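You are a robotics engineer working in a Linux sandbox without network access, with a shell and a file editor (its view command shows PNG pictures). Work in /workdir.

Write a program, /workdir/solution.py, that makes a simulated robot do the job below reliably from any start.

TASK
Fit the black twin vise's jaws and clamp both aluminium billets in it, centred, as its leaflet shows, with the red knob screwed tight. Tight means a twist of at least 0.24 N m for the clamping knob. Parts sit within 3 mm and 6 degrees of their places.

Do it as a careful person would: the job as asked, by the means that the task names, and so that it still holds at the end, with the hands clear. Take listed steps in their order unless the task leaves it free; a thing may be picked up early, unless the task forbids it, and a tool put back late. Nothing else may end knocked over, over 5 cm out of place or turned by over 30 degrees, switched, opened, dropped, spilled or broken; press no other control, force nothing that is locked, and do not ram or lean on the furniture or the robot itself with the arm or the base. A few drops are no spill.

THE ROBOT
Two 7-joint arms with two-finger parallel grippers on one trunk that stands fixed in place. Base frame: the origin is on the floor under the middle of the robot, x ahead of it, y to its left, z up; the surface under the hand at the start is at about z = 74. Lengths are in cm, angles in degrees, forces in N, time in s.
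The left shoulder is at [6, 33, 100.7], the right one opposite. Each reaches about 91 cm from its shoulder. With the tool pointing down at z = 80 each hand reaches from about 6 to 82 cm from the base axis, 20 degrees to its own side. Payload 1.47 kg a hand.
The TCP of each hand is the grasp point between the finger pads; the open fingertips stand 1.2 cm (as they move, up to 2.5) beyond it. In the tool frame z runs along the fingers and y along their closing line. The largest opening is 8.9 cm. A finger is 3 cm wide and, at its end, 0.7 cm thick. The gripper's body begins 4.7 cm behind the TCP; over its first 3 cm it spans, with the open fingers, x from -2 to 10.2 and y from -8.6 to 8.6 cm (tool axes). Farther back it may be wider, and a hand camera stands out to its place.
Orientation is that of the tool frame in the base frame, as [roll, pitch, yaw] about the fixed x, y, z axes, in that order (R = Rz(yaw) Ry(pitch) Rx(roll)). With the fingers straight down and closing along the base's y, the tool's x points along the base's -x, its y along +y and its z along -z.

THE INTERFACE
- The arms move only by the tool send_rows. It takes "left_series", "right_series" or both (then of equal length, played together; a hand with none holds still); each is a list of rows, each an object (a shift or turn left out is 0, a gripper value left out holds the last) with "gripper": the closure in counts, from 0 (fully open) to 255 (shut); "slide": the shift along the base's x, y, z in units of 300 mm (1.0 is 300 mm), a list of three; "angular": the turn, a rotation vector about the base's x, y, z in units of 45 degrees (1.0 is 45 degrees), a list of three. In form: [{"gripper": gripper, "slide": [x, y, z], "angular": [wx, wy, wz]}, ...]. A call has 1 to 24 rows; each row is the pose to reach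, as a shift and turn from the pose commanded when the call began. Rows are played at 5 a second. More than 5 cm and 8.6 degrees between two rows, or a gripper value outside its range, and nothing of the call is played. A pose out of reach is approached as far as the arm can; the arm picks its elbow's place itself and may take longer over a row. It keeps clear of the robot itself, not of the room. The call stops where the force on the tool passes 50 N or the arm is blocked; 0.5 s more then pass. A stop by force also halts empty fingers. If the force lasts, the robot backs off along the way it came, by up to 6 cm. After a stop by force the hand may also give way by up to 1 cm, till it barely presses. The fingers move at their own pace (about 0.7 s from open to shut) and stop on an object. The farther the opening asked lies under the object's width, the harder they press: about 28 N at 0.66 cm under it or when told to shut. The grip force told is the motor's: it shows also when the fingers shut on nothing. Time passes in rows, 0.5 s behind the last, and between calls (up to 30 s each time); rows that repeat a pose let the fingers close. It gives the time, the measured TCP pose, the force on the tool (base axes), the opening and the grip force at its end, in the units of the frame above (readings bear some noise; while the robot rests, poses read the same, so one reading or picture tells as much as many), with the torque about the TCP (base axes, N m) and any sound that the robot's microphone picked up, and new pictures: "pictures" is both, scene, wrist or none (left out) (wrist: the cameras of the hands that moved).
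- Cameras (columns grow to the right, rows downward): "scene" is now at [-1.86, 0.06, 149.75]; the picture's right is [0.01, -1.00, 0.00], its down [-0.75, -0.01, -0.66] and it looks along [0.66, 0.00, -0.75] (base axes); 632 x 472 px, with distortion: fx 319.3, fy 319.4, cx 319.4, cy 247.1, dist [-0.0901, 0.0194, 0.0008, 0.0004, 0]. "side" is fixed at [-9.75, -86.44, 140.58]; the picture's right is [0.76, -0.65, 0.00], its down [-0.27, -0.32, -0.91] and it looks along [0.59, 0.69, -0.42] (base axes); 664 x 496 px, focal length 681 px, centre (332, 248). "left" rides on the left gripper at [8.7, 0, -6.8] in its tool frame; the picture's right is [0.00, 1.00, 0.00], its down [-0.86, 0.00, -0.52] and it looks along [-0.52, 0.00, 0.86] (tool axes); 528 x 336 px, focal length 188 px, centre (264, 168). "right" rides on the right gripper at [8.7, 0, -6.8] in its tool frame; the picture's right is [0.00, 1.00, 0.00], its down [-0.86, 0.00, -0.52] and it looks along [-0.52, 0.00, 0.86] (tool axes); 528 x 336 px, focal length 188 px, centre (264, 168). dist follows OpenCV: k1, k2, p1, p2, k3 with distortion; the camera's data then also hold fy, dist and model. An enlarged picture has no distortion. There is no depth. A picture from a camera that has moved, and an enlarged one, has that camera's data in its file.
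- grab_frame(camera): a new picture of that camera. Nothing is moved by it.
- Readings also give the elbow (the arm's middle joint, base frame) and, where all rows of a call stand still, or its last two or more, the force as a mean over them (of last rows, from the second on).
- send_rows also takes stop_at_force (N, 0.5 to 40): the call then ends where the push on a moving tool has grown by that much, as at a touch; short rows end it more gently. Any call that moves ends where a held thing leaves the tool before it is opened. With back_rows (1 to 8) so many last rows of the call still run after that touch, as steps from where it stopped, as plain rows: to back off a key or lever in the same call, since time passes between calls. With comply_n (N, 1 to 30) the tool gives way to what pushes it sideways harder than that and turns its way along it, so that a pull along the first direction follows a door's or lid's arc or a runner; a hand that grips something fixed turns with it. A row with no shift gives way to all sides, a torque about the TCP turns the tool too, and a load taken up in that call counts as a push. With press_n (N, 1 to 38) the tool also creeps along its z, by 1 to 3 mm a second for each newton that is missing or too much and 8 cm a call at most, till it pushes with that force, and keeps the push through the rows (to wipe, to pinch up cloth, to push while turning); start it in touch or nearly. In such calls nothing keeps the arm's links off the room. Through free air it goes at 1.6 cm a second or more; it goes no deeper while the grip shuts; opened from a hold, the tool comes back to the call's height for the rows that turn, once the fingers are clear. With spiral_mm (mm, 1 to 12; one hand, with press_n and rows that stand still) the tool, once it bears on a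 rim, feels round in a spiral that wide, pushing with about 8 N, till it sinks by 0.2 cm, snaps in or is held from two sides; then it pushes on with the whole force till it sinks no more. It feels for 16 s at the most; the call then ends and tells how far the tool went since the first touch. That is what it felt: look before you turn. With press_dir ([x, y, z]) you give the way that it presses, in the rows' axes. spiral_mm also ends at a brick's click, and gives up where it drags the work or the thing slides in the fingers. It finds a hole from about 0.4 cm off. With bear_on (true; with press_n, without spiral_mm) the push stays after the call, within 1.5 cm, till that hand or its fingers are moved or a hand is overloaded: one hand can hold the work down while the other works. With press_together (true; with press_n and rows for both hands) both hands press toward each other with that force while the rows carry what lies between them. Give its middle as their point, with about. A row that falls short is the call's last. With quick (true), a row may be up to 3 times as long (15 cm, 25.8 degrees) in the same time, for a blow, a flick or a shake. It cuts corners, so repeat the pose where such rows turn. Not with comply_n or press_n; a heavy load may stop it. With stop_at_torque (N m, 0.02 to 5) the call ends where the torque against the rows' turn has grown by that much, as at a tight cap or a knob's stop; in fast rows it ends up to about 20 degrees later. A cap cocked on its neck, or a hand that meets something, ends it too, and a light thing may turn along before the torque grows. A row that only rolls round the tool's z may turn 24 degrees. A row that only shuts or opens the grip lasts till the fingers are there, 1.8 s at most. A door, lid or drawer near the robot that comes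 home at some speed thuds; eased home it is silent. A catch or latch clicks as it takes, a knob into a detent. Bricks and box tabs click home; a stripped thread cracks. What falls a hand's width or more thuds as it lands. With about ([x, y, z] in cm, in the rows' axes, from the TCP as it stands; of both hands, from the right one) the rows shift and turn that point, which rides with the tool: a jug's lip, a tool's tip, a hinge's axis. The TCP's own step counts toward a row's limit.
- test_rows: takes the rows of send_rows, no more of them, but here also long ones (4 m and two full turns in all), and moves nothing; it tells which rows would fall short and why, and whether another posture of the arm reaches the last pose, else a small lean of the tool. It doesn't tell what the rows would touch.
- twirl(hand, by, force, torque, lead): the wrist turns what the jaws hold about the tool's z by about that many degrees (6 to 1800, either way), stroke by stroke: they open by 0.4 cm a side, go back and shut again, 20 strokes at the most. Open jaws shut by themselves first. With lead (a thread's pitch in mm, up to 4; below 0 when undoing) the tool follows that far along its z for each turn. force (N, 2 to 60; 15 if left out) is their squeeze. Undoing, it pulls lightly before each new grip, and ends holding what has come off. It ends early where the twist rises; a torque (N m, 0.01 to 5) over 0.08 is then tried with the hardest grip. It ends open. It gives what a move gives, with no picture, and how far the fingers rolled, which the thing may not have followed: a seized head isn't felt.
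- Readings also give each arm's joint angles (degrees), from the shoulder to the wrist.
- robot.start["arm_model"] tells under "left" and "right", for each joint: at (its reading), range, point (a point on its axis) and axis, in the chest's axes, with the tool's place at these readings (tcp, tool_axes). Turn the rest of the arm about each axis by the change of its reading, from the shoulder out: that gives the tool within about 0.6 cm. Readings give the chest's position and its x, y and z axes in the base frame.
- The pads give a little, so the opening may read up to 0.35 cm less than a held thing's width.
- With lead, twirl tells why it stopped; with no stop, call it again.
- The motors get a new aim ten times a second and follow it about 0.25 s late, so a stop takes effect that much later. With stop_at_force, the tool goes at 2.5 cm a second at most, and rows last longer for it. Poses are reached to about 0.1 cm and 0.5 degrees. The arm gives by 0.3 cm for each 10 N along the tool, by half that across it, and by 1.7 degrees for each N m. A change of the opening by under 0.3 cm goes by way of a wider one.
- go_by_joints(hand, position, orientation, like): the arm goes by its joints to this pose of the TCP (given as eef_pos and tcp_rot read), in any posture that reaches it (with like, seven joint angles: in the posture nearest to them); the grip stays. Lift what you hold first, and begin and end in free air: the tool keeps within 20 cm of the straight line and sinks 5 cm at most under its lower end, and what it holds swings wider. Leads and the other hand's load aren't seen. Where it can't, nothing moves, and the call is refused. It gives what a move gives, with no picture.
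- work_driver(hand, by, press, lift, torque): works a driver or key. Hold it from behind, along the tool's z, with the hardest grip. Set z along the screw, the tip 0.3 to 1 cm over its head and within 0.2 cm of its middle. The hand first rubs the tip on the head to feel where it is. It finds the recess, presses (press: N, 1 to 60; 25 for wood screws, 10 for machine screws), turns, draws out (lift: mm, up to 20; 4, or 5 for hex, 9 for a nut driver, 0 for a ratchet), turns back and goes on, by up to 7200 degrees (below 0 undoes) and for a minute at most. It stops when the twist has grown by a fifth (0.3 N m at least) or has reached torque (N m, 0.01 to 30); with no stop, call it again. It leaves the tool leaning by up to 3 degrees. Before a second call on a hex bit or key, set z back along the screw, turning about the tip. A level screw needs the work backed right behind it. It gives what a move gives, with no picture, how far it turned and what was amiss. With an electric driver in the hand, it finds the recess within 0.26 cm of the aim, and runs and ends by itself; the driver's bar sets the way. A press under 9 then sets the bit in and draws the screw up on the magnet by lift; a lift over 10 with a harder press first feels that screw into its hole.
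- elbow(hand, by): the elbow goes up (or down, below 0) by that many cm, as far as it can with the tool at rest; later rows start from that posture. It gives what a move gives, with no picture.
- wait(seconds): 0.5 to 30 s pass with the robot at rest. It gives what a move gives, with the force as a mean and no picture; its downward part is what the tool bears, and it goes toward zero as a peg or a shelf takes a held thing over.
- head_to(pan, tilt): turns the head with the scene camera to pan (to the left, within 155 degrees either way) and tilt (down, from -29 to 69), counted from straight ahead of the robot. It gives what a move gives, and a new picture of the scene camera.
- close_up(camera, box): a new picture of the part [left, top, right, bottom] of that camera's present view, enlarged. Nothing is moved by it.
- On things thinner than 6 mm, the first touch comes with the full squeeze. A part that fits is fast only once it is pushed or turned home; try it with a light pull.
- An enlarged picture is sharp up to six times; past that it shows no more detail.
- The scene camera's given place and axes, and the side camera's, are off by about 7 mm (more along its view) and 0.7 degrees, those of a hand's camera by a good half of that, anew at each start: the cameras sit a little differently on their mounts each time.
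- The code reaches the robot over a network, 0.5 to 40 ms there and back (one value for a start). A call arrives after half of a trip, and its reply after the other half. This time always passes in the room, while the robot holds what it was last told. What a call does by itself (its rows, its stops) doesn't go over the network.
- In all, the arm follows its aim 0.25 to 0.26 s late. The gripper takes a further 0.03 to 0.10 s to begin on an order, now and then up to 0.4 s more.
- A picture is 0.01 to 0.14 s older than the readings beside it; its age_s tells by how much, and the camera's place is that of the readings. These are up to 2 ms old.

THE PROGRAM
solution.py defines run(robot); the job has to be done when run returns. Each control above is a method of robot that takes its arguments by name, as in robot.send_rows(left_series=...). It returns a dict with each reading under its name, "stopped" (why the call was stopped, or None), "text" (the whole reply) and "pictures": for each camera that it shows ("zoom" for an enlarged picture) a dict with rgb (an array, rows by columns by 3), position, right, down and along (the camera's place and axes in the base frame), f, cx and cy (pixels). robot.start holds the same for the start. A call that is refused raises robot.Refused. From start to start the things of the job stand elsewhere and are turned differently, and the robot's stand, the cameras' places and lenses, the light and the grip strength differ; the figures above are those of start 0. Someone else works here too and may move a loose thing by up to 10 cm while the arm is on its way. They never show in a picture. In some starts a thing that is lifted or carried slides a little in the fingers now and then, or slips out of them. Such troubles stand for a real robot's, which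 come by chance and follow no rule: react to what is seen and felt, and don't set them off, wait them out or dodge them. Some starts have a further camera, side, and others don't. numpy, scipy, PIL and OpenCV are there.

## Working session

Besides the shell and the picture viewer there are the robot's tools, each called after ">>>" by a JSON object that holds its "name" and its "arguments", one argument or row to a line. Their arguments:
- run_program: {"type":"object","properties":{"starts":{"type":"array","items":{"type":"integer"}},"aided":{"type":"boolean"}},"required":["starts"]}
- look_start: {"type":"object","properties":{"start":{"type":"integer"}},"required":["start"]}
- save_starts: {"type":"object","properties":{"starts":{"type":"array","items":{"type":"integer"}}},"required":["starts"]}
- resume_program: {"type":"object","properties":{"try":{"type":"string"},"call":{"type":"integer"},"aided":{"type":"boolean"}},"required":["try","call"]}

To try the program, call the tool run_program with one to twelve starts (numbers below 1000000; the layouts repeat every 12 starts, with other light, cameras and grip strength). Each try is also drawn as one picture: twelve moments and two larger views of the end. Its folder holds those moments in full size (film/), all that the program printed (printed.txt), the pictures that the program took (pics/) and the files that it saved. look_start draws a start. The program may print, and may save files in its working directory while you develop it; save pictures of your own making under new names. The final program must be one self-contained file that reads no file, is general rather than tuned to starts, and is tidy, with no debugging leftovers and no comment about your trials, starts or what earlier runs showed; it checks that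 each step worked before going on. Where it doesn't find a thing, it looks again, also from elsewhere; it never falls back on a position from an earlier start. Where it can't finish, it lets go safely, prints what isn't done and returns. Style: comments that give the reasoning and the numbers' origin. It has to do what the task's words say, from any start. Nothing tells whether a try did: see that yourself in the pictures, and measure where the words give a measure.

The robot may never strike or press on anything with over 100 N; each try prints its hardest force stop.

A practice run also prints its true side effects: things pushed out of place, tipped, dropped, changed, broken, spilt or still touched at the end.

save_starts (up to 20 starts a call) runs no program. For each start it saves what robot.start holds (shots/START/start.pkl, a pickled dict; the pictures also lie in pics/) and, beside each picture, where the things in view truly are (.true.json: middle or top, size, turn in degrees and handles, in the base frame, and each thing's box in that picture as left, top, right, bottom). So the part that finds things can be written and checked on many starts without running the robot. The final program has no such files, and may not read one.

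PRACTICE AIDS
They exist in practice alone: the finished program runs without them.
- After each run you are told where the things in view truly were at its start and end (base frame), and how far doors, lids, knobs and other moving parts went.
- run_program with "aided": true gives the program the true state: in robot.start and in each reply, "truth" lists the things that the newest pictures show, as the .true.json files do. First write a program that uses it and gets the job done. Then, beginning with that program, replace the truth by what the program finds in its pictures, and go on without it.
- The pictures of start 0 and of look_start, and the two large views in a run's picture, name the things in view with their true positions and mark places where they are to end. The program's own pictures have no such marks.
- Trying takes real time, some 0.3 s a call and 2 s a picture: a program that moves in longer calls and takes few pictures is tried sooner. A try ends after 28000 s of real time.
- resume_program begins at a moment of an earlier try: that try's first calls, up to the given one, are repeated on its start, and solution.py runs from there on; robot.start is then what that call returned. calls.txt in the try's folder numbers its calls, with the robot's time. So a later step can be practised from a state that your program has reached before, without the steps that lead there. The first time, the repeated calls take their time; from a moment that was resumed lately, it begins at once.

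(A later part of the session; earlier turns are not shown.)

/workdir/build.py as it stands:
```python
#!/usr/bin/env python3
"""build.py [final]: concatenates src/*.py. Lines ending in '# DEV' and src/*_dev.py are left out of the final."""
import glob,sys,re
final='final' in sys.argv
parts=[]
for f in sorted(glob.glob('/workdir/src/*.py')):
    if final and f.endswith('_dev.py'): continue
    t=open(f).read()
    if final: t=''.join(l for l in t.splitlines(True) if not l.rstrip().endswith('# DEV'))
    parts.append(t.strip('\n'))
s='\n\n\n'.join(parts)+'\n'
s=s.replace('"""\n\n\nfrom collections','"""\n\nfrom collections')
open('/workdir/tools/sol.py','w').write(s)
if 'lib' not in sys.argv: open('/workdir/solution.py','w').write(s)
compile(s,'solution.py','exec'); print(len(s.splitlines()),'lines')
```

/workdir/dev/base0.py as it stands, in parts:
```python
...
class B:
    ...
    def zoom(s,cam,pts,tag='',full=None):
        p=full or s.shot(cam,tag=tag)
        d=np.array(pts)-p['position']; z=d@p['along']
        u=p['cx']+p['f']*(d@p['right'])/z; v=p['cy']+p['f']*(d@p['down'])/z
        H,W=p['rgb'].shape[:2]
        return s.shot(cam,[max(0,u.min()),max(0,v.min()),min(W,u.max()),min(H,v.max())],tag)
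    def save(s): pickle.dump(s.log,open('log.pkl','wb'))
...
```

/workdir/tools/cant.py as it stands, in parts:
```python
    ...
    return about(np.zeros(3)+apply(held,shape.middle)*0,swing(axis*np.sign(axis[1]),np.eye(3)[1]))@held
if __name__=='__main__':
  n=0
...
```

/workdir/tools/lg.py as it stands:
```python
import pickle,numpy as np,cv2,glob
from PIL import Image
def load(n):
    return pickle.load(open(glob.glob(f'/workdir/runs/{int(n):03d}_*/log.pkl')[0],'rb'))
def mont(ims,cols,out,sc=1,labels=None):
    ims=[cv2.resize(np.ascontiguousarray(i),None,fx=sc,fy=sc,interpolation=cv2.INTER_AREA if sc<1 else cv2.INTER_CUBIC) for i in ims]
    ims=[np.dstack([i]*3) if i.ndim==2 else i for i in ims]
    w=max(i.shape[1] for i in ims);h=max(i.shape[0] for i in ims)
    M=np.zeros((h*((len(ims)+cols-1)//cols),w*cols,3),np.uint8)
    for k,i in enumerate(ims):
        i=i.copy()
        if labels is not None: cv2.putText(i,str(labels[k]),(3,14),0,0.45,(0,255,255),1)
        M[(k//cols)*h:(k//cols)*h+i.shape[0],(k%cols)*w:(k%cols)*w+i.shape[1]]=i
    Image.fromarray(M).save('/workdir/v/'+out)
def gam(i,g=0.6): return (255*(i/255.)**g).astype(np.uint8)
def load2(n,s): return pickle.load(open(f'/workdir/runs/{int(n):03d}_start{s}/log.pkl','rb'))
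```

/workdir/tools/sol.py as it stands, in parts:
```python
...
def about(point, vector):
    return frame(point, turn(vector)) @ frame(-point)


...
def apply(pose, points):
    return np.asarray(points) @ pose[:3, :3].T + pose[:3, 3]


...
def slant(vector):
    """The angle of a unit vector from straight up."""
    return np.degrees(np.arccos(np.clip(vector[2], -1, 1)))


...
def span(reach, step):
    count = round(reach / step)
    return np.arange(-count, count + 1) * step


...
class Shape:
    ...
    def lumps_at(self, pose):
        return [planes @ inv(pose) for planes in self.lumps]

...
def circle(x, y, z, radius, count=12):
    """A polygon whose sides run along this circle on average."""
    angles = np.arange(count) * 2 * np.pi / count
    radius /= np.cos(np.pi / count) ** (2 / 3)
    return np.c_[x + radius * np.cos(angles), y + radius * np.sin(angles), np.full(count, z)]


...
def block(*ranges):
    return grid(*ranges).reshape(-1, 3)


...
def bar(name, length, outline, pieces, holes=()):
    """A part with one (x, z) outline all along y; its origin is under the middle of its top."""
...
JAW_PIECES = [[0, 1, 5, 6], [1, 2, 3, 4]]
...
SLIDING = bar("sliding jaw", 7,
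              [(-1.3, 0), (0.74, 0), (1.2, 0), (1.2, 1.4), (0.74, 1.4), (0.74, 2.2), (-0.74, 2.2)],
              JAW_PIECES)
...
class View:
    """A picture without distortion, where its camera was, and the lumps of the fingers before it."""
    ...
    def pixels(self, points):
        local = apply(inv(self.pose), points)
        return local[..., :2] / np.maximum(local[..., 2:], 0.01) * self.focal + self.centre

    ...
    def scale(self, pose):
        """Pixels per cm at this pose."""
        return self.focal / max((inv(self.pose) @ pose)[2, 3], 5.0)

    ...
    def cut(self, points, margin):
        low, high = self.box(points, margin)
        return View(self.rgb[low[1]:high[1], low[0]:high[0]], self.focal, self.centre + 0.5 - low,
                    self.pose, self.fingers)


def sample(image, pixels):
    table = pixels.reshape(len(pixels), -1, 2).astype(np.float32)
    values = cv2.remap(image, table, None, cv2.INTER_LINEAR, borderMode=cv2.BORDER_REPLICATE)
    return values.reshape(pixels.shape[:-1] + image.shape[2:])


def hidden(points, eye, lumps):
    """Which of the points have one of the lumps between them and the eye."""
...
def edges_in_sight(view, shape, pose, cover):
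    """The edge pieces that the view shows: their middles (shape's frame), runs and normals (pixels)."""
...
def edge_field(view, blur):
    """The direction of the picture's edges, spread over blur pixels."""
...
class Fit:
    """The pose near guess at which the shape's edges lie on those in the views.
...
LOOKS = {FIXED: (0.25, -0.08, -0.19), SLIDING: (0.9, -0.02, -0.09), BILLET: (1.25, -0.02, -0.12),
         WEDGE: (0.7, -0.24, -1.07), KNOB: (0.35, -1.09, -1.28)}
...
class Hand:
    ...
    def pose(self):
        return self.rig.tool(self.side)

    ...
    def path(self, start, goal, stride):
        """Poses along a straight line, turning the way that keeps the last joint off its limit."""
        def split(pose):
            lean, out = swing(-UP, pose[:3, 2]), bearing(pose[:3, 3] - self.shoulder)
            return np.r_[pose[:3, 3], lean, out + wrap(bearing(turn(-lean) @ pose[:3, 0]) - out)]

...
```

```bash
cd /workdir; grep -h SETBACK runs/021_start514/trace.txt | cut -c1-250; echo; grep -v found runs/021_start511/trace.txt | awk '/plan sliding/{p=1} p' | cut -c1-200 | grep -E "placed|INJECT|SETB|down|spiral|hunt|plan"; grep "placed 1 clamp" runs/020_start490/trace.txt
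```

```text
167 183s SETBACK injected sliding jaw [('sliding jaw', [65.4, -26.3, 75.1], 180)]
465 647s SETBACK injected brass wedge [('sliding jaw', [68.0, -5.1, 81.0], 104), ('aluminium billet', [68.0, -8.1, 83.2], 2), ('brass wedge', [49.1, -6.9, 75.3], 76)]
590 836s SETBACK injected clamping knob [('sliding jaw', [68.0, -5.3, 81.0], 104), ('aluminium billet', [68.0, -8.2, 83.2], 2), ('clamping knob', [69.4, -17.6, 75.6], 75)]

155 172s plan sliding jaw 4.58 0 7.00 0.02 [64.7  20.77 74.01] [68.01 -1.01 80.01] 0.00
171 197s down 0 True [ 0.01  0.01 -0.03  0.01  0.17 -0.13] [-0.3  0.2 -1.6]
176 201s placed 1 sliding jaw 0.72 [ 0.05 -0.   -0.01 -0.81  0.16  0.63] err [-0.01 -0.01  0.  ] tilt 0/1
188 208s plan sliding jaw 7.72 1 7.00 4.00 [ 77.33 -20.3   74.01] [68.02 -5.01 80.01] 0.00
199 226s INJECT sliding jaw [ 73.13 -13.76  83.54]
200 227s SETBACK injected sliding jaw [('sliding jaw', [76.6, -16.1, 75.0], 104)]
228 254s hunt sliding jaw [ 75.5  -17.25  76.01] 0.75 [ 76.63 -16.08  74.9 ] err [ 0.03  0.02 -0.1 ] tilt 104/103
250 303s placed 4 fixed jaw 0.71 [-0.02 -0.02 -0.06 -0.15  0.13  0.1 ] err [-0.03  0.03 -0.05] tilt 0/0
250 303s placed 4 fixed jaw 0.63 [ 0.04  0.   -0.01 -0.23 -0.55  0.13] err [ 0.03 -0.01 -0.  ] tilt 0/1
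250 303s placed 4 sliding jaw 0.66 [ 0.04  0.05 -0.09  0.64 -0.62 -0.12] err [-0.03 -0.04 -0.08] tilt 0/1
250 303s plan sliding jaw 25.76 1 7.00 7.01 [ 75.61 -16.36  75.2 ] [53.75 -9.75 75.27] 104.00
280 367s hunt sliding jaw [53.   -9.   74.96] 0.70 [53.12 -8.99 75.18] err [ 0.12 -0.09  0.18] tilt 104/0
291 402s plan sliding jaw 3.39 1 7.00 0.31 [53.09 -8.96 74.08] [68.02 -5.01 80.01] 0.00
306 424s down 0 True [-0.01  0.07  0.77  0.3   0.1  -0.25] [ 0.1 -0.4 -1.3]
307 433s spiral [-0.12 -0.05  0.3   0.2  -0.1  -0.25] [ 1.2 -0.4  0.2]
312 436s down 0.10 True [ 0.11 -0.1   0.52 -0.1  -0.23 -0.35] [ 0.2  0.  -1.7]
313 446s spiral [-0.41 -0.01  0.06 -0.51 -1.52 -0.85] [-1.2 -1.6  1.1]
318 449s placed 1 sliding jaw 0.78 [-0.03  0.02  0.01  0.28 -1.95 -0.25] err [0.03 0.21 0.11] tilt 104/2
330 456s plan aluminium billet 2.75 1 7.00 20.04 [ 80.69 -10.23  74.01] [68.02 -8.14 81.41] 0.00
341 475s INJECT aluminium billet [73.78 -9.25 83.44]
342 476s SETBACK injected aluminium billet [('sliding jaw', [68.0, -5.1, 81.0], 104), ('aluminium billet', [77.7, -5.4, 76.2], 90)]
373 508s hunt aluminium billet [78.38 -5.58 75.76] 0.81 [77.69 -5.37 76.24] err [-0.01  0.03  0.04] tilt 90/90
395 552s placed 4 fixed jaw 0.67 [ 0.03 -0.01 -0.05  0.09 -0.89  0.01] err [ 0.04 -0.02 -0.03] tilt 0/1
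395 552s placed 4 sliding jaw 0.78 [ 0.09  0.01 -0.08  0.07 -1.85  0.1 ] err [-0.01 -0.   -0.08] tilt 0/2
395 552s placed 4 sliding jaw 0.70 [ 0.09 -0.01  0.14 -0.04 -0.63 -0.67] err [0.   0.06 0.25] tilt 104/1
395 552s plan aluminium billet 16.09 1 7.00 20.06 [76.02 -5.9  76.23] [53.   -5.75 76.26] 90.00
426 612s hunt aluminium billet [53.   -4.   76.26] 0.77 [53.05 -3.86 76.22] err [-0.05  0.04  0.02] tilt 90/90
436 641s plan aluminium billet 7.79 0 7.00 49.83 [53.08 -2.11 76.22] [68.    2.12 84.91] 180.00
454 669s down 0 True [ 0.01  0.06 -0.05 -0.26 -0.12  0.07] [-0.1  1.2 -2.6]
458 671s placed 1 aluminium billet 0.93 [ 0.02 -0.04 -0.03  0.2   0.48  0.04] err [-0.06 -0.05  0.03] tilt 0/1
471 679s plan aluminium billet 6.46 0 4.50 9.99 [74.11 13.29 74.01] [68.02 -8.14 81.41] 0.00
487 703s down 0 True [ 0.05 -0.01  0.13  0.16  0.02 -0.19] [ 0.4  0.  -2.3]
491 706s placed 1 aluminium billet 0.90 [0.03 0.02 0.02 0.56 1.88 0.05] err [ 0.02 -0.03 -0.03] tilt 2/2
503 713s plan brass wedge 9.39 0 5.00 19.99 [75.77 23.19 74.01] [68.01 -3.01 80.51] 0.00
520 740s down 0 False [ 0.08 -0.03 -0.3  -0.18 -0.02 -0.11] [1.3 0.1 2.4]
524 743s placed 1 brass wedge 0.67 [-0.12 -0.12 -0.02  0.08 -0.16 -0.07] err [ 0.13 -0.14  0.29] tilt 0/0
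536 749s plan clamping knob 4.33 1 3.50 0.01 [ 67.17 -23.55  74.01] [68.01 -3.01 83.51] 0.00
547 765s INJECT clamping knob [ 67.61 -14.02  86.11]
548 766s SETBACK injected clamping knob [('aluminium billet', [68.0, -8.3, 83.2], 2), ('sliding jaw', [68.0, -5.2, 81.0], 104), ('clamping knob', [68.3, -30.0, 75.6], 75)]
575 793s hunt clamping knob [ 68.   -29.25  76.01] 0.86 [ 68.33 -30.05  75.6 ] err [ 0.03 -0.05  0.  ] tilt 75/76
597 822s placed 4 aluminium billet 0.84 [ 0.12 -0.04 -0.01  0.06 -0.1   0.14] err [-0.06  0.03  0.05] tilt 0/0
597 822s placed 4 aluminium billet 0.86 [ 0.07  0.03  0.07 -0.31  2.16 -0.08] err [0.06 0.03 0.03] tilt 2/2
597 822s placed 4 brass wedge 0.70 [ 0.05  0.   -0.31  0.02 -0.24  0.06] err [0.01 0.03 0.  ] tilt 0/0
597 822s plan clamping knob 16.29 1 3.50 26.27 [ 68.22 -31.84  75.14] [ 68.   -27.    74.01] 0.00
627 866s plan clamping knob 4.60 1 3.50 0.00 [ 68.   -27.    74.01] [68.01 -3.01 83.51] 0.00
643 888s down 0 True [ 0.04 -0.02 -0.01 -0.03  0.03  0.15] [-0.7  0.2  0.4]
650 1054s placed 1 clamping knob 0.89 [-0.02  0.   -0.04  0.06  0.    0.  ] err [ 0.01 -0.03  0.11] tilt 0/0
369 577s placed 1 clamping knob 0.81 [-0.03  0.04 -0.05 -0.22  0.22  0.  ] 
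```

>>> {"name": "resume_program", "arguments": {
  "try": "020_start490",
  "call": 369,
  "aided": true
}}

```text
start 490: the program ran to its end; ended at 641 s after 53 calls; force stops 0; side effects: tv knob is still touched; picture: runs/023_start490/film.png
truly, at the start (base frame, cm): fixed jaw middle [59.9, 12.5, 75.1], turned -77.0 degrees; sliding jaw middle [60.5, 22.2, 75.1], turned -63.0 degrees; aluminium billet middle [79.0, 15.7, 75.7], turned -5.0 degrees; fixed jaw middle [55.7, -14.4, 75.1], turned 111.0 degrees; sliding jaw middle [62.9, -29.0, 75.1], turned 124.0 degrees; aluminium billet middle [72.5, -19.4, 75.7], turned -33.0 degrees; brass wedge middle [74.0, 24.9, 75.6], turned -108.0 degrees; clamping knob middle [74.6, -29.9, 75.8], turned -80.0 degrees
truly, at the end (base frame, cm): fixed jaw middle [68.0, 5.7, 81.1], turned 90.0 degrees; sliding jaw middle [68.0, -0.9, 81.1], turned 90.0 degrees; aluminium billet middle [67.7, 2.2, 83.1], turned -90.0 degrees; fixed jaw middle [68.0, -11.7, 81.1], turned -90.0 degrees; sliding jaw middle [68.0, -5.1, 81.1], turned -90.0 degrees; aluminium billet middle [68.0, -8.2, 83.1], turned 90.0 degrees; brass wedge middle [68.0, -3.0, 81.8], turned -90.0 degrees; clamping knob middle [68.0, -3.0, 85.2], turned -84.0 degrees; leaflet middle [95.5, -5.2, 87.3], turned -93.0 degrees; twist drill middle [64.9, 31.0, 79.2], turned -90.0 degrees; ruby stylus middle [71.1, 31.0, 78.6], turned -90.0 degrees; touch probe middle [77.3, 34.0, 77.5], turned -90.0 degrees; collet nut middle [71.1, 36.8, 77.1], turned -90.0 degrees; gold collet middle [64.9, 37.0, 76.0], turned -90.0 degrees; collet chuck middle [67.5, 69.5, 80.9], turned -50.0 degrees
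{'name': 'fixed jaw', 'centre': [68.0, 5.7, 81.1], 'tilt': 0, 'foot_top_z': [80.0, 82.2]}
{'name': 'sliding jaw', 'centre': [68.0, -0.9, 81.1], 'tilt': 0, 'foot_top_z': [80.0, 82.2]}
{'name': 'aluminium billet', 'centre': [68.0, 2.2, 83.1], 'tilt': 0, 'foot_top_z': [81.4, 84.9]}
{'name': 'fixed jaw', 'centre': [68.0, -11.7, 81.1], 'tilt': 0, 'foot_top_z': [80.0, 82.2]}
{'name': 'sliding jaw', 'centre': [68.0, -5.1, 81.1], 'tilt': 0, 'foot_top_z': [80.0, 82.2]}
{'name': 'aluminium billet', 'centre': [68.1, -8.2, 83.1], 'tilt': 0, 'foot_top_z': [81.4, 84.9]}
{'name': 'brass wedge', 'centre': [68.0, -3.0, 81.8], 'tilt': 0, 'foot_top_z': [80.2, 83.4]}
{'name': 'clamping knob', 'centre': [68.0, -3.0, 85.2], 'tilt': 0, 'foot_top_z': [83.4, 87.1]}
billet -8.9 7.01 False 86.18 [ 0.4  0.2 -3. ]
billet 2.9 6.98 False 86.14 [ 0.6  0.3 -2.7]
-3 [0.02, -0.01, 0.41] [-84.0]
-6 [0.01, 0.03, 0.35] [-84.0]
-9 [0.04, -0.01, 0.38] [-84.0]
-12 [0.01, -0.04, 0.3] [-84.0]
-15 [0.03, -0.02, 0.28] [-84.0]
-12 [-0.13, -0.02, -0.16] [-84.0]
-9 [-0.03, 0.01, -0.16] [-84.0]
-6 [-0.01, 0.02, -0.1] [-84.0]
-3 [-0.06, 0.04, -0.05] [-84.0]
0 [-0.02, 0.02, 0.03] [-84.0]
```

```bash
cd /workdir; python3 build.py; python3 - <<'E'
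from PIL import Image
a=Image.open('/workdir/runs/020_start490/film.png'); print(a.size)
w,h=a.size
b=[Image.open(f'/workdir/runs/023_start490/end{k}.png') for k in (0,1)]+[Image.open('/workdir/runs/022_start514/end0.png')]
c=a.crop((0,int(h*.55),w,h))
M=Image.new('RGB',(max(w,528*3),c.size[1]+336)); M.paste(c,(0,0))
for i,x in enumerate(b): M.paste(x.resize((528,336)),(528*i,c.size[1]))
M.save('/workdir/v/a.png')
E
ls v | head -50
```

```text
1776 lines
(1280, 1000)
a.png
b.png
c.png
d.png
```

View /workdir/v/a.png

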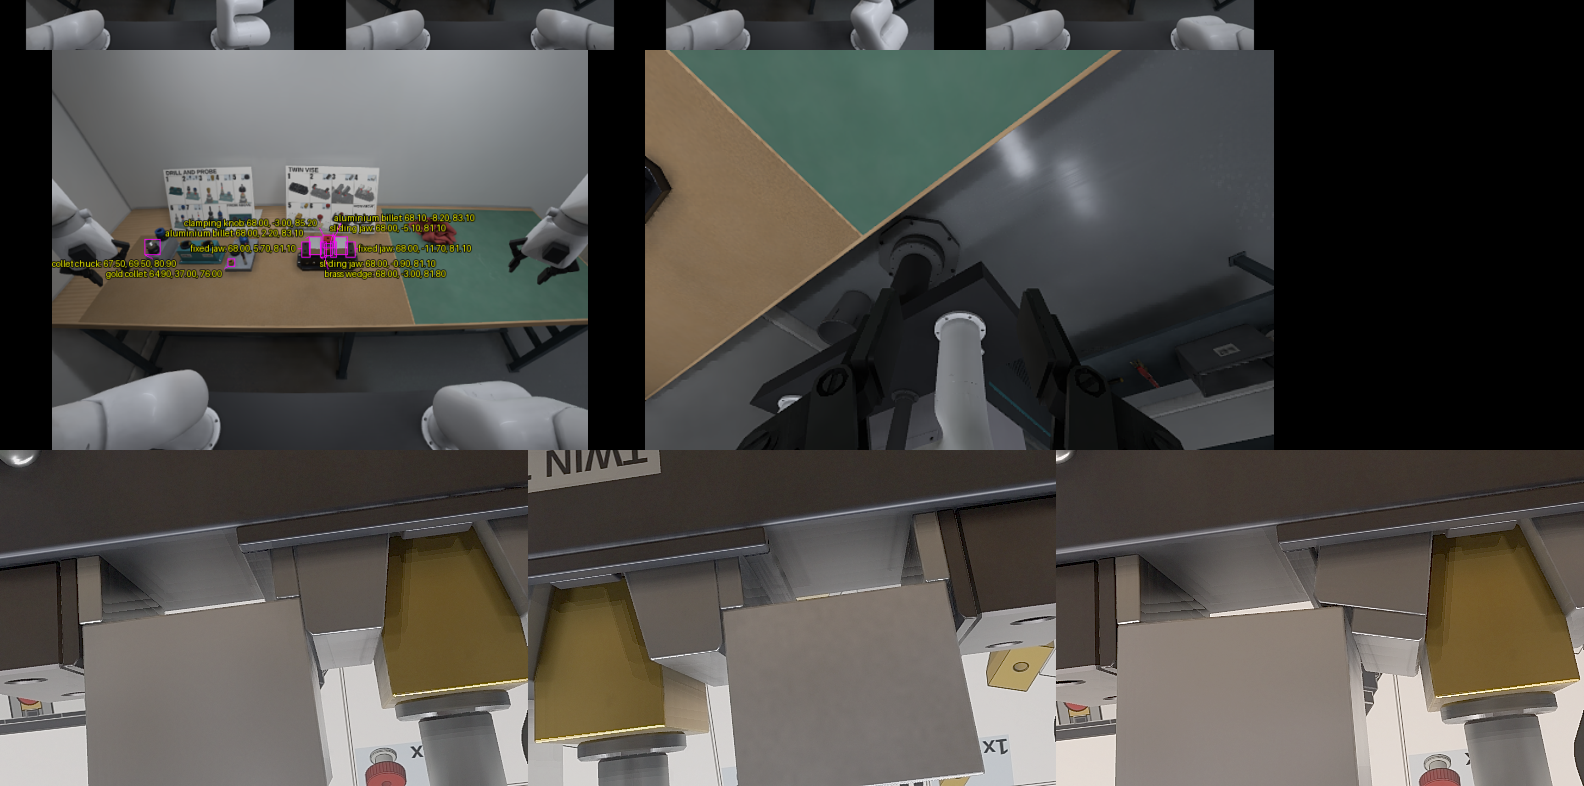

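```bash
cd /workdir; ls runs/001_*/ runs/001_*/pics runs/002_*/ | head -60; grep -v found runs/021_start514/trace.txt | grep -E "hunt sliding|plan sliding" | cut -c1-170
```

```text
runs/001_start0/:
calls.txt
film
film.png
pics
printed.txt
solution.py

runs/001_start0/pics:
000_left.json
000_left.png
000_right.json
000_right.png
000_scene.json
000_scene.png
000_side.json
000_side.png
001_left.json
001_left.png
001_right.json
001_right.png
001_scene.json
001_scene.png
002_zoom.json
002_zoom.png
003_zoom.json
003_zoom.png
004_zoom.json
004_zoom.png
005_zoom.json
005_zoom.png
006_zoom.json
006_zoom.png
007_zoom.json
007_zoom.png
008_zoom.json
008_zoom.png
009_zoom.json
009_zoom.png
010_zoom.json
010_zoom.png
011_zoom.json
011_zoom.png
012_zoom.json
012_zoom.png
013_zoom.json
013_zoom.png
155 164s plan sliding jaw 4.11 1 7.00 0.05 [ 62.75 -28.86  73.94] [68.01 -4.98 79.94] 0.00
193 208s hunt sliding jaw [ 65.2  -25.89  75.04] 0.81 [ 65.37 -26.25  75.02] err [-0.03  0.05 -0.08] tilt 180/179
211 257s plan sliding jaw 35.54 1 7.00 10.67 [ 65.36 -26.22  76.12] [ 60.   -23.95  76.14] 180.00
241 320s hunt sliding jaw [ 60.   -24.    75.04] 0.82 [ 60.03 -23.93  75.06] err [ 0.03 -0.03 -0.04] tilt 180/179
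252 355s plan sliding jaw 29.27 1 7.00 29.13 [ 60.04 -23.89  76.16] [ 59.57 -23.57  75.92] 130.00
283 420s hunt sliding jaw [ 59.   -23.    75.17] 0.71 [ 59.68 -23.6   75.1 ] err [ 0.08 -0.1   0.1 ] tilt 104/1
293 454s plan sliding jaw 3.78 1 7.00 0.62 [ 59.65 -23.57  74.  ] [68.01 -4.98 79.94] 0.00
325 488s plan sliding jaw 4.78 0 7.00 0.02 [60.56 22.21 73.94] [68.02 -0.98 79.94] 0.00ls: cannot access 'runs/002_*/': No such file or directory
```

View /workdir/start0/pics/000_scene.png

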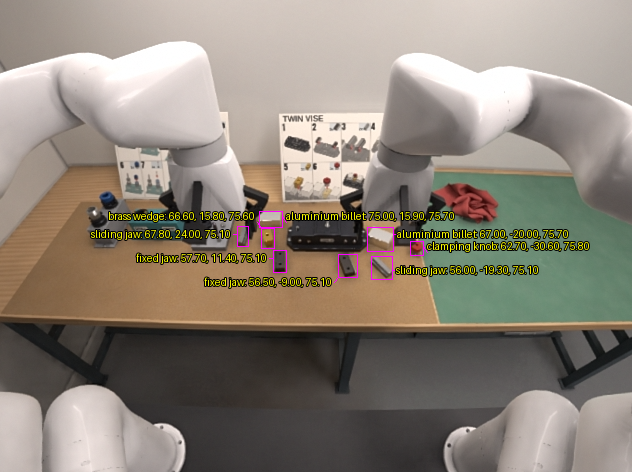

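```bash
cd /workdir/tools; python3 - <<'E'
from lg import *
ims=[np.array(Image.open(f).convert('RGB')) for f in sorted(glob.glob('/workdir/runs/001_start0/pics/*zoom.png'))]
mont(ims,4,'a.png',.62,labels=list(range(2,14)))
E
```

```text
(no output)
```

View /workdir/v/a.png

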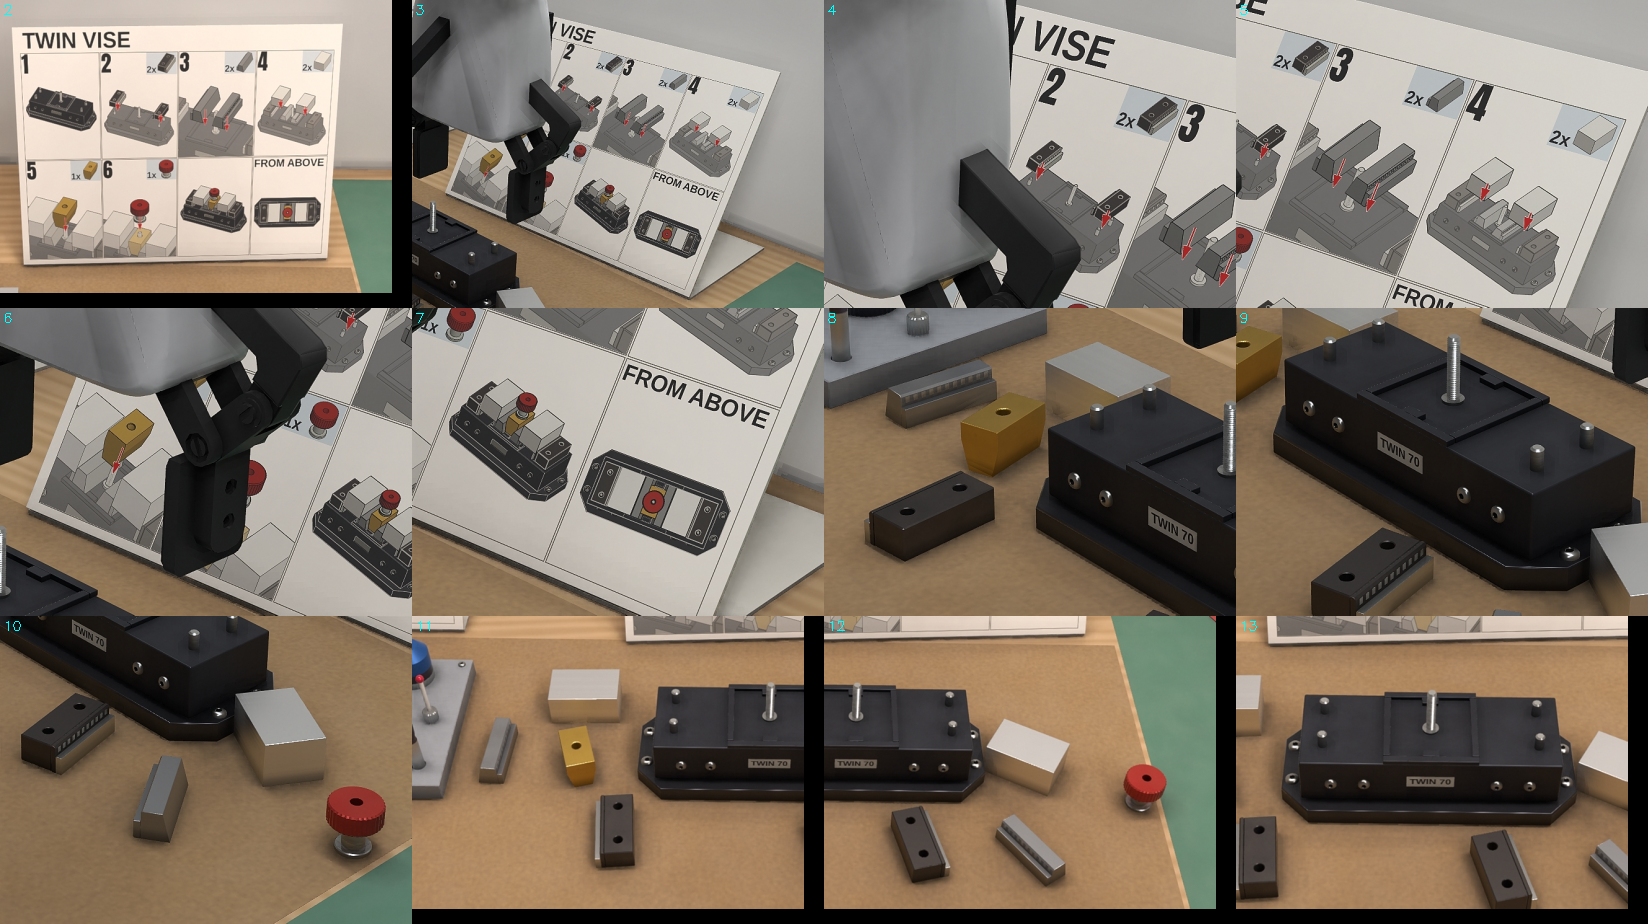

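```bash
cd /workdir/tools; cat > sj.py <<'E'
from lg import *
from sol import *
import os,sys
np.set_printoptions(suppress=True,precision=2,linewidth=200)
SH={s.name:s for s in LOOKS}
if not os.path.exists('sj.pkl'):
    D=[]
    for f in sorted(glob.glob('/workdir/runs/0*/dev.pkl')):
        try: d=pickle.load(open(f,'rb'))
        except Exception: continue
        for h in d.get('hunts',[]):
            if h['shape']=='sliding jaw' and h['share']>.55: D.append((f.split('/')[3],h))
    pickle.dump(D,open('sj.pkl','wb'))
D=pickle.load(open('sj.pkl','rb'))
def views(h): return [View(v['rgb'],v['f'],v['c'],v['cam'],v.get('fingers',())) for v in h['views']]
def truth(h):
    c=apply(h['pose'],SLIDING.middle)
    T=[t for t in h['truth'] or [] if t['name']=='sliding jaw' and norm(t['centre']-c)<2]
    return T[0]['tilt'] if T else None
a=np.radians(75.7/2)
LOOK=about(np.array([-1.3,0,0]),180*np.array([np.cos(a),0,np.sin(a)]))
def evidence(V,fit,shape):
    total=0
    for view in V:
        strength=norm(edge_field(view, 0), axis=2)
        points, runs, _ = edges_in_sight(view, shape, fit.pose, [])
        ends = view.pixels(apply(fit.pose, points))[:, None] + runs[:, None] * [[-0.5], [0.5]]
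        drawn = np.zeros(strength.shape, np.uint8)
        cv2.polylines(drawn, ends.round().astype(np.int32), False, 1, 3)
        total += (strength[drawn > 0] - 0.2).sum()
    return total*fit.share
def settle(V,shape,g):
    for r in (.4,.15):
        f=Fit(V,shape,g,np.repeat([.5,10],3),r); g=f.pose
    return f
if __name__=='__main__':
  for i,(n,h) in enumerate(D):
    V=views(h); out=[]
    for g in (h['pose'],h['pose']@LOOK):
        f=settle(V,SLIDING,g); out.append('%3.0f sh %.2f ev %4.0f low %.2f |'%(slant(f.pose[:,2]),f.share,evidence(V,f,SLIDING),apply(f.pose,SLIDING.corners)[:,2].min()-h['state']['vise'][2,3]+6))
    print(i,n,truth(h),*out,round(V[0].scale(f.pose)))
E
python3 sj.py
```

```text
0 015_start120 90  90 sh 0.76 ev 3816 low 0.09 | 164 sh 0.54 ev 2183 low -0.11 | 19
1 015_start120 128 126 sh 0.78 ev 3306 low -0.02 | 130 sh 0.53 ev 1747 low -0.07 | 20
2 015_start120 0   0 sh 0.83 ev 5960 low 0.07 | 102 sh 0.59 ev 3520 low 0.05 | 20
3 015_start122 14  14 sh 0.69 ev 5141 low 6.14 | 101 sh 0.55 ev 3674 low 5.97 | 17
4 015_start123 None  19 sh 0.64 ev  999 low 0.18 | 132 sh 0.49 ev  835 low -0.45 | 14
5 015_start123 180 179 sh 0.83 ev 5509 low 0.04 |  72 sh 0.68 ev 3032 low -0.05 | 20
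6 015_start123 104 105 sh 0.73 ev 4925 low 0.12 |   5 sh 0.68 ev 4327 low -0.01 | 21
7 015_start123 0   0 sh 0.84 ev 6102 low 0.08 | 102 sh 0.62 ev 3668 low 0.01 | 21
8 015_start124 None 135 sh 0.60 ev 2294 low -0.52 |  27 sh 0.56 ev 1771 low -0.45 | 15
9 015_start124 None  14 sh 0.56 ev 1997 low -0.17 | 133 sh 0.44 ev 1570 low 0.08 | 17
10 015_start124 None 138 sh 0.55 ev 2038 low -0.54 |  32 sh 0.51 ev 1433 low -0.44 | 15
11 015_start124 None  14 sh 0.57 ev 2007 low -0.17 | 134 sh 0.44 ev 1570 low 0.07 | 17
12 015_start124 None  71 sh 0.57 ev 1311 low -0.41 | 176 sh 0.47 ev 1202 low -0.21 | 17
13 015_start124 None  87 sh 0.55 ev  635 low 0.31 |  99 sh 0.51 ev  513 low 0.32 | 15
14 015_start124 None 135 sh 0.56 ev 2174 low -0.49 |  22 sh 0.56 ev 1877 low -0.61 | 15
15 015_start124 None  14 sh 0.57 ev 2027 low -0.18 | 133 sh 0.45 ev 1632 low 0.07 | 17
16 015_start124 None 116 sh 0.54 ev 1412 low 0.99 | 140 sh 0.43 ev 1080 low 1.04 | 17
17 015_start124 None  77 sh 0.55 ev  647 low -0.14 |  86 sh 0.44 ev  467 low -0.23 | 14
18 015_start124 None 172 sh 0.57 ev 1440 low -0.07 |  97 sh 0.49 ev  896 low 0.36 | 18
19 015_start124 None 135 sh 0.60 ev 2348 low -0.34 |  27 sh 0.57 ev 1799 low -0.33 | 15
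20 015_start124 None  14 sh 0.55 ev 1928 low -0.24 | 132 sh 0.43 ev 1521 low -0.06 | 17
21 015_start124 None  71 sh 0.57 ev 1304 low -0.38 | 176 sh 0.47 ev 1204 low -0.20 | 17
22 015_start124 None 173 sh 0.57 ev 1493 low -0.15 |  97 sh 0.51 ev  947 low 0.27 | 17
23 015_start124 None 139 sh 0.57 ev 2217 low -0.37 |  27 sh 0.56 ev 1799 low -0.36 | 15
24 015_start124 None  14 sh 0.56 ev 2010 low -0.17 | 133 sh 0.45 ev 1612 low 0.09 | 17
25 015_start124 None  71 sh 0.57 ev 1336 low -0.39 | 176 sh 0.49 ev 1276 low -0.19 | 17
26 015_start124 None 172 sh 0.56 ev 1421 low -0.04 |  97 sh 0.50 ev  950 low 0.35 | 18
27 015_start124 None 136 sh 0.56 ev 2265 low -0.50 |  20 sh 0.57 ev 1982 low -0.72 | 15
28 015_start124 None  14 sh 0.57 ev 2002 low -0.17 | 133 sh 0.44 ev 1552 low 0.08 | 17
29 015_start124 None 138 sh 0.60 ev 2313 low -0.45 |  30 sh 0.57 ev 1692 low -0.49 | 15
30 015_start125 None 137 sh 0.56 ev 2031 low -0.45 |  28 sh 0.52 ev 1540 low -0.49 | 15
31 015_start125 90  89 sh 0.80 ev 4629 low 0.04 | 165 sh 0.54 ev 2314 low -0.12 | 22
32 015_start125 0   1 sh 0.79 ev 6096 low 0.01 | 101 sh 0.62 ev 3886 low -0.03 | 21
33 018_start360 None   1 sh 0.78 ev 5433 low 0.11 | 103 sh 0.63 ev 3658 low -0.20 | 17
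34 018_start365 None   0 sh 0.87 ev 6126 low 0.14 | 103 sh 0.64 ev 3960 low 0.13 | 17
35 018_start371 None   1 sh 0.77 ev 5089 low 0.00 | 100 sh 0.58 ev 3179 low -0.23 | 19
36 020_start488 None   1 sh 0.83 ev 5296 low 0.00 | 101 sh 0.68 ev 4022 low -0.29 | 17
37 020_start492 None   0 sh 0.90 ev 5967 low -0.08 | 101 sh 0.64 ev 3431 low -0.11 | 16
38 020_start493 None   1 sh 0.82 ev 5769 low -0.08 | 107 sh 0.56 ev 2945 low 0.14 | 20
39 020_start493 None   0 sh 0.83 ev 5832 low -0.06 | 114 sh 0.64 ev 3491 low -0.10 | 20
40 020_start494 None 127 sh 0.77 ev 3123 low -0.04 | 126 sh 0.64 ev 2028 low -0.16 | 18
41 020_start494 None 177 sh 0.78 ev 4188 low 0.04 |  70 sh 0.70 ev 2650 low -0.13 | 18
42 020_start494 None 105 sh 0.74 ev 4274 low -0.02 |   5 sh 0.71 ev 4207 low 0.05 | 18
43 020_start494 None   1 sh 0.83 ev 5567 low -0.01 | 101 sh 0.57 ev 2962 low -0.03 | 19
44 021_start510 0   0 sh 0.85 ev 5859 low -0.09 | 103 sh 0.62 ev 3062 low -0.18 | 20
45 021_start511 104 103 sh 0.73 ev 3570 low -0.08 |   2 sh 0.66 ev 3143 low 0.13 | 16
46 021_start511 104   1 sh 0.67 ev 4693 low 0.03 | 102 sh 0.73 ev 4714 low -0.05 | 18
47 021_start512 4   4 sh 0.82 ev 5829 low 6.28 | 111 sh 0.64 ev 3755 low 6.35 | 18
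48 021_start513 0   0 sh 0.78 ev 6164 low 8.15 | 103 sh 0.62 ev 4249 low 7.95 | 17
49 021_start514 180 179 sh 0.81 ev 4396 low -0.03 |  79 sh 0.64 ev 2543 low -0.34 | 17
50 021_start514 180 180 sh 0.82 ev 4522 low 0.03 |  72 sh 0.69 ev 2700 low -0.20 | 17
51 021_start514 104   1 sh 0.71 ev 4238 low 0.03 | 103 sh 0.72 ev 4123 low -0.06 | 17
52 021_start515 0   0 sh 0.84 ev 6243 low 5.99 | 101 sh 0.71 ev 4913 low 5.82 | 17
```

```bash
cd /workdir/tools; cat > sj2.py <<'E'
from sj import *
ims=[]
for i,flip in ((51,1),(6,0),(50,0)):
    h=D[i][1]; V=views(h); f=settle(V,SLIDING,h['pose']@LOOK if flip else h['pose'])
    for v in V:
        c=v.pixels(apply(f.pose,SLIDING.middle)).astype(int); lo=np.maximum(c-90,0)
        im=cv2.resize(gam(v.rgb[lo[1]:lo[1]+180,lo[0]:lo[0]+180],.8),None,fx=2.4,fy=2.4,interpolation=cv2.INTER_CUBIC)
        P,runs,_=edges_in_sight(v,SLIDING,f.pose,[])
        for p in (v.pixels(apply(f.pose,P))-lo+.5)*2.4-.5: cv2.circle(im,tuple(p.round().astype(int)),1,(0,255,0),-1)
        ims.append(im)
mont(ims,4,'a.png')
E
python3 sj2.py
```

```text
(no output)
```

View /workdir/v/a.png

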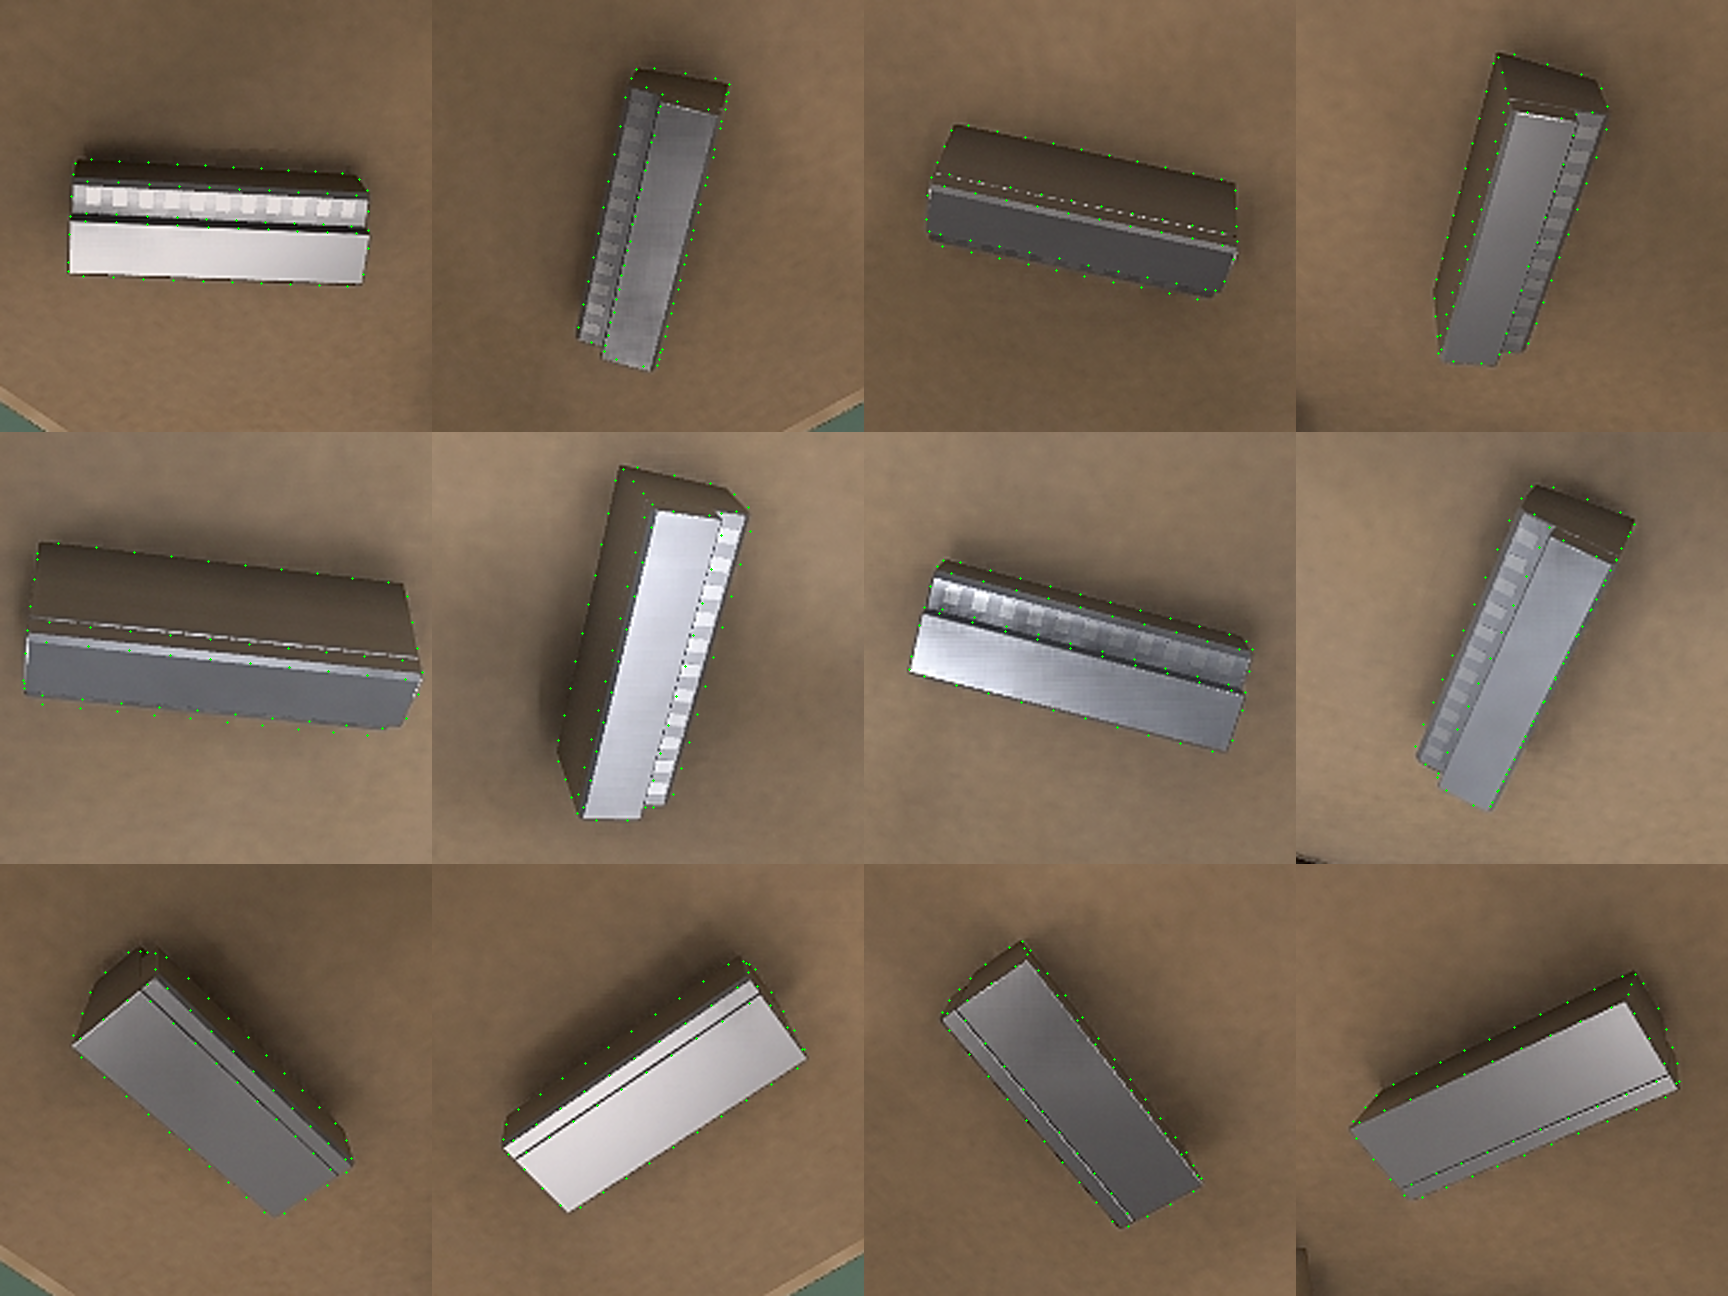

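```bash
cd /workdir/tools; cat > sj3.py <<'E'
from sj import *
from multiprocessing import Pool
GOOD=[0,1,2,5,6,7,31,32,34,37,40,41,42,43,44,45,46,47,48,49,50,51,52]
S=[]
for i in GOOD:
    h=D[i][1]; V=views(h); p=settle(V,SLIDING,h['pose']@LOOK if i in(46,51) else h['pose']).pose
    S.append((i,[v.cut(apply(p,SLIDING.corners),25) for v in V],p))
def teeth(V,pose,pitch=.66):
    ys=span(3.2,.05); pts=apply(pose,block([.74],ys,[1.82])); out=[]
    for v in V:
        seen=~hidden(pts,v.pose[:3,3],SLIDING.lumps_at(pose))
        t=np.log(sample(v.tones,v.pixels(pts)).mean(1)); 
        out.append((seen*(t-t.mean())*np.exp(2j*np.pi*ys/pitch)).mean()*1000)
    return np.array(out)
def mk(p): return bar("sliding jaw",7,[(p[0],0),(p[1],0),(p[2],0),(p[2],p[3]),(p[4],p[3]),(p[5],2.2),(p[6],2.2)],JAW_PIECES)
def sc(p):
    sh=mk(p); return np.mean([Fit(V,sh,q,np.repeat([.5,10],3),.15).share for _,V,q in S])
if __name__=='__main__':
    for pitch in (.6,.62,.64,.66,.68,.7): print(pitch,sum(abs(teeth(V,p,pitch)).sum() for _,V,p in S))
    for i,V,p in S:
        q=settle(V,SLIDING,p@LOOK).pose
        print(i,round(slant(p[:,2])),abs(teeth(V,p,.64)).round(),abs(teeth(V,q,.64)).round())
    p=np.array([-1.3,.74,1.2,1.4,.74,.74,-.74]); best=sc(p); print(best)
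    with Pool(2) as P:
      for st in (.06,.06,.03,.03):
        for i in range(7):
            Q=[p+s*np.eye(7)[i] for s in (st,-st)]; v=P.map(sc,Q); k=int(np.argmax(v))
            if v[k]>best+.002: p,best=Q[k],v[k]; print(p,best)
E
OMP_NUM_THREADS=1 python3 sj3.py
```

```text
0.6 770.300512384049
0.62 661.1900988895949
0.64 377.12203187364935
0.66 134.0090543725116
0.68 173.1827534346447
0.7 207.58873231946575
0 90 [0. 0. 0. 0.] [0. 0. 0. 0.]
1 126 [0. 0. 0. 0.] [0. 0. 0. 0.]
2 0 [ 0.  0.  7. 12.] [5. 6. 2. 1.]
5 179 [0. 0. 0. 0.] [0. 0. 0. 0.]
6 105 [ 0. 13. 13. 10.] [0. 0. 2. 2.]
7 0 [15.  5.  0.  0.] [4. 4. 5. 5.]
31 89 [0. 0. 0. 0.] [0. 0. 0. 0.]
32 1 [ 0.  0.  6. 12.] [2. 7. 3. 0.]
34 0 [13.  9.  0.  9.] [2. 1. 0. 5.]
37 0 [ 0.  0. 10. 11.] [3. 3. 2. 3.]
40 127 [0. 0. 0. 0.] [0. 0. 0. 0.]
41 177 [0. 0. 0. 0.] [0. 0. 0. 0.]
42 105 [ 1. 14. 14.  8.] [0. 0. 3. 2.]
43 1 [ 8. 15.  0.  0.] [6. 4. 4. 1.]
44 0 [ 0. 19. 13.  0.] [1. 5. 3. 1.]
45 103 [ 2. 12. 14.  0.] [0. 2. 3. 0.]
46 102 [ 4. 13.  3.  8.] [2. 4. 0. 0.]
47 4 [ 0.  0.  9. 10.] [0. 0. 7. 3.]
48 0 [ 8.  0.  0. 14.] [1. 2. 9. 1.]
49 179 [0. 0. 0. 0.] [0. 0. 0. 0.]
50 180 [0. 0. 0. 0.] [0. 0. 0. 0.]
51 103 [ 3. 10.  3. 14.] [1. 4. 0. 0.]
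52 0 [0. 0. 6. 9.] [2. 2. 6. 4.]
0.7977214857070851
[-1.24  0.74  1.2   1.4   0.74  0.74 -0.74] 0.8063694409936351
[-1.24  0.74  1.2   1.4   0.74  0.74 -0.8 ] 0.8119316155787452
```

```bash
cd /workdir/tools; cat > sj4.py <<'E'
from sj3 import *
for pitch in (.58,.59,.6,.61): print(pitch,sum(abs(teeth(V,p,pitch)).sum() for _,V,p in S), np.angle(sum(teeth(V,p,pitch).sum() for _,V,p in S),deg=True))
def t2(V,pose,x=.74,z=1.8):
    pts=apply(pose,block([x],span(3,.3),[z])); out=[]
    for v in V:
        t=np.log(sample(v.tones,v.pixels(pts)).mean(1))
        out.append(1000*abs(np.diff(t,2)@(-1)**np.arange(len(t)-2))/4/(len(t)-2)*(not hidden(pts,v.pose[:3,3],SLIDING.lumps_at(pose)).all()))
    return np.array(out)
for i,V,p in S:
    f=settle(V,SLIDING,p); g=settle(V,SLIDING,p@LOOK); q=g.pose
    print(i,round(slant(p[:,2])),t2(V,p).round(),t2(V,q).round(),'%.2f'%(evidence(V,f,SLIDING)/evidence(V,g,SLIDING)))
E
OMP_NUM_THREADS=1 python3 sj4.py
```

```text
0.58 580.5473821820211 -6.079064720386919
0.59 713.2525975563817 -6.076091825744399
0.6 770.300512384049 -5.752916355486745
0.61 748.8052446499798 -5.20685980576852
0 90 [0. 0. 0. 0.] [0. 0. 0. 0.] 1.75
1 126 [0. 0. 0. 0.] [0. 0. 0. 0.] 1.90
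2 0 [ 0.  0. 24. 46.] [1. 0. 1. 2.] 1.69
5 179 [0. 0. 0. 0.] [0. 0. 0. 0.] 1.82
6 105 [ 0. 61. 32. 33.] [0. 0. 5. 2.] 1.13
7 0 [53. 22.  0.  0.] [1. 3. 0. 2.] 1.66
31 89 [0. 0. 0. 0.] [0. 0. 0. 0.] 2.00
32 1 [ 0.  0. 38. 42.] [2. 0. 0. 3.] 1.57
34 0 [55. 24.  0.  1.] [11.  0.  0.  0.] 1.55
37 0 [ 0.  0. 33. 36.] [1. 5. 6. 1.] 1.75
40 127 [0. 0. 0. 0.] [0. 0. 0. 0.] 1.55
41 177 [0. 0. 0. 0.] [0. 0. 0. 0.] 1.58
42 105 [ 0. 50. 35. 26.] [0. 0. 2. 2.] 1.02
43 1 [22. 59.  0.  0.] [0. 1. 2. 0.] 1.88
44 0 [ 0. 23. 44.  0.] [0. 4. 2. 1.] 1.91
45 103 [ 1. 40. 52.  0.] [0. 2. 6. 0.] 1.13
46 102 [19. 36.  6. 28.] [1. 2. 0. 0.] 1.00
47 4 [ 0.  0. 40. 37.] [0. 1. 1. 1.] 1.56
48 0 [ 8.  0.  0. 50.] [1. 0. 2. 0.] 1.45
49 179 [0. 0. 0. 0.] [0. 0. 0. 0.] 1.72
50 180 [0. 0. 0. 0.] [0. 0. 0. 0.] 1.67
51 103 [25. 35.  7. 38.] [3. 1. 0. 0.] 0.98
52 0 [ 0.  0. 26. 39.] [7. 0. 3. 1.] 1.26
```

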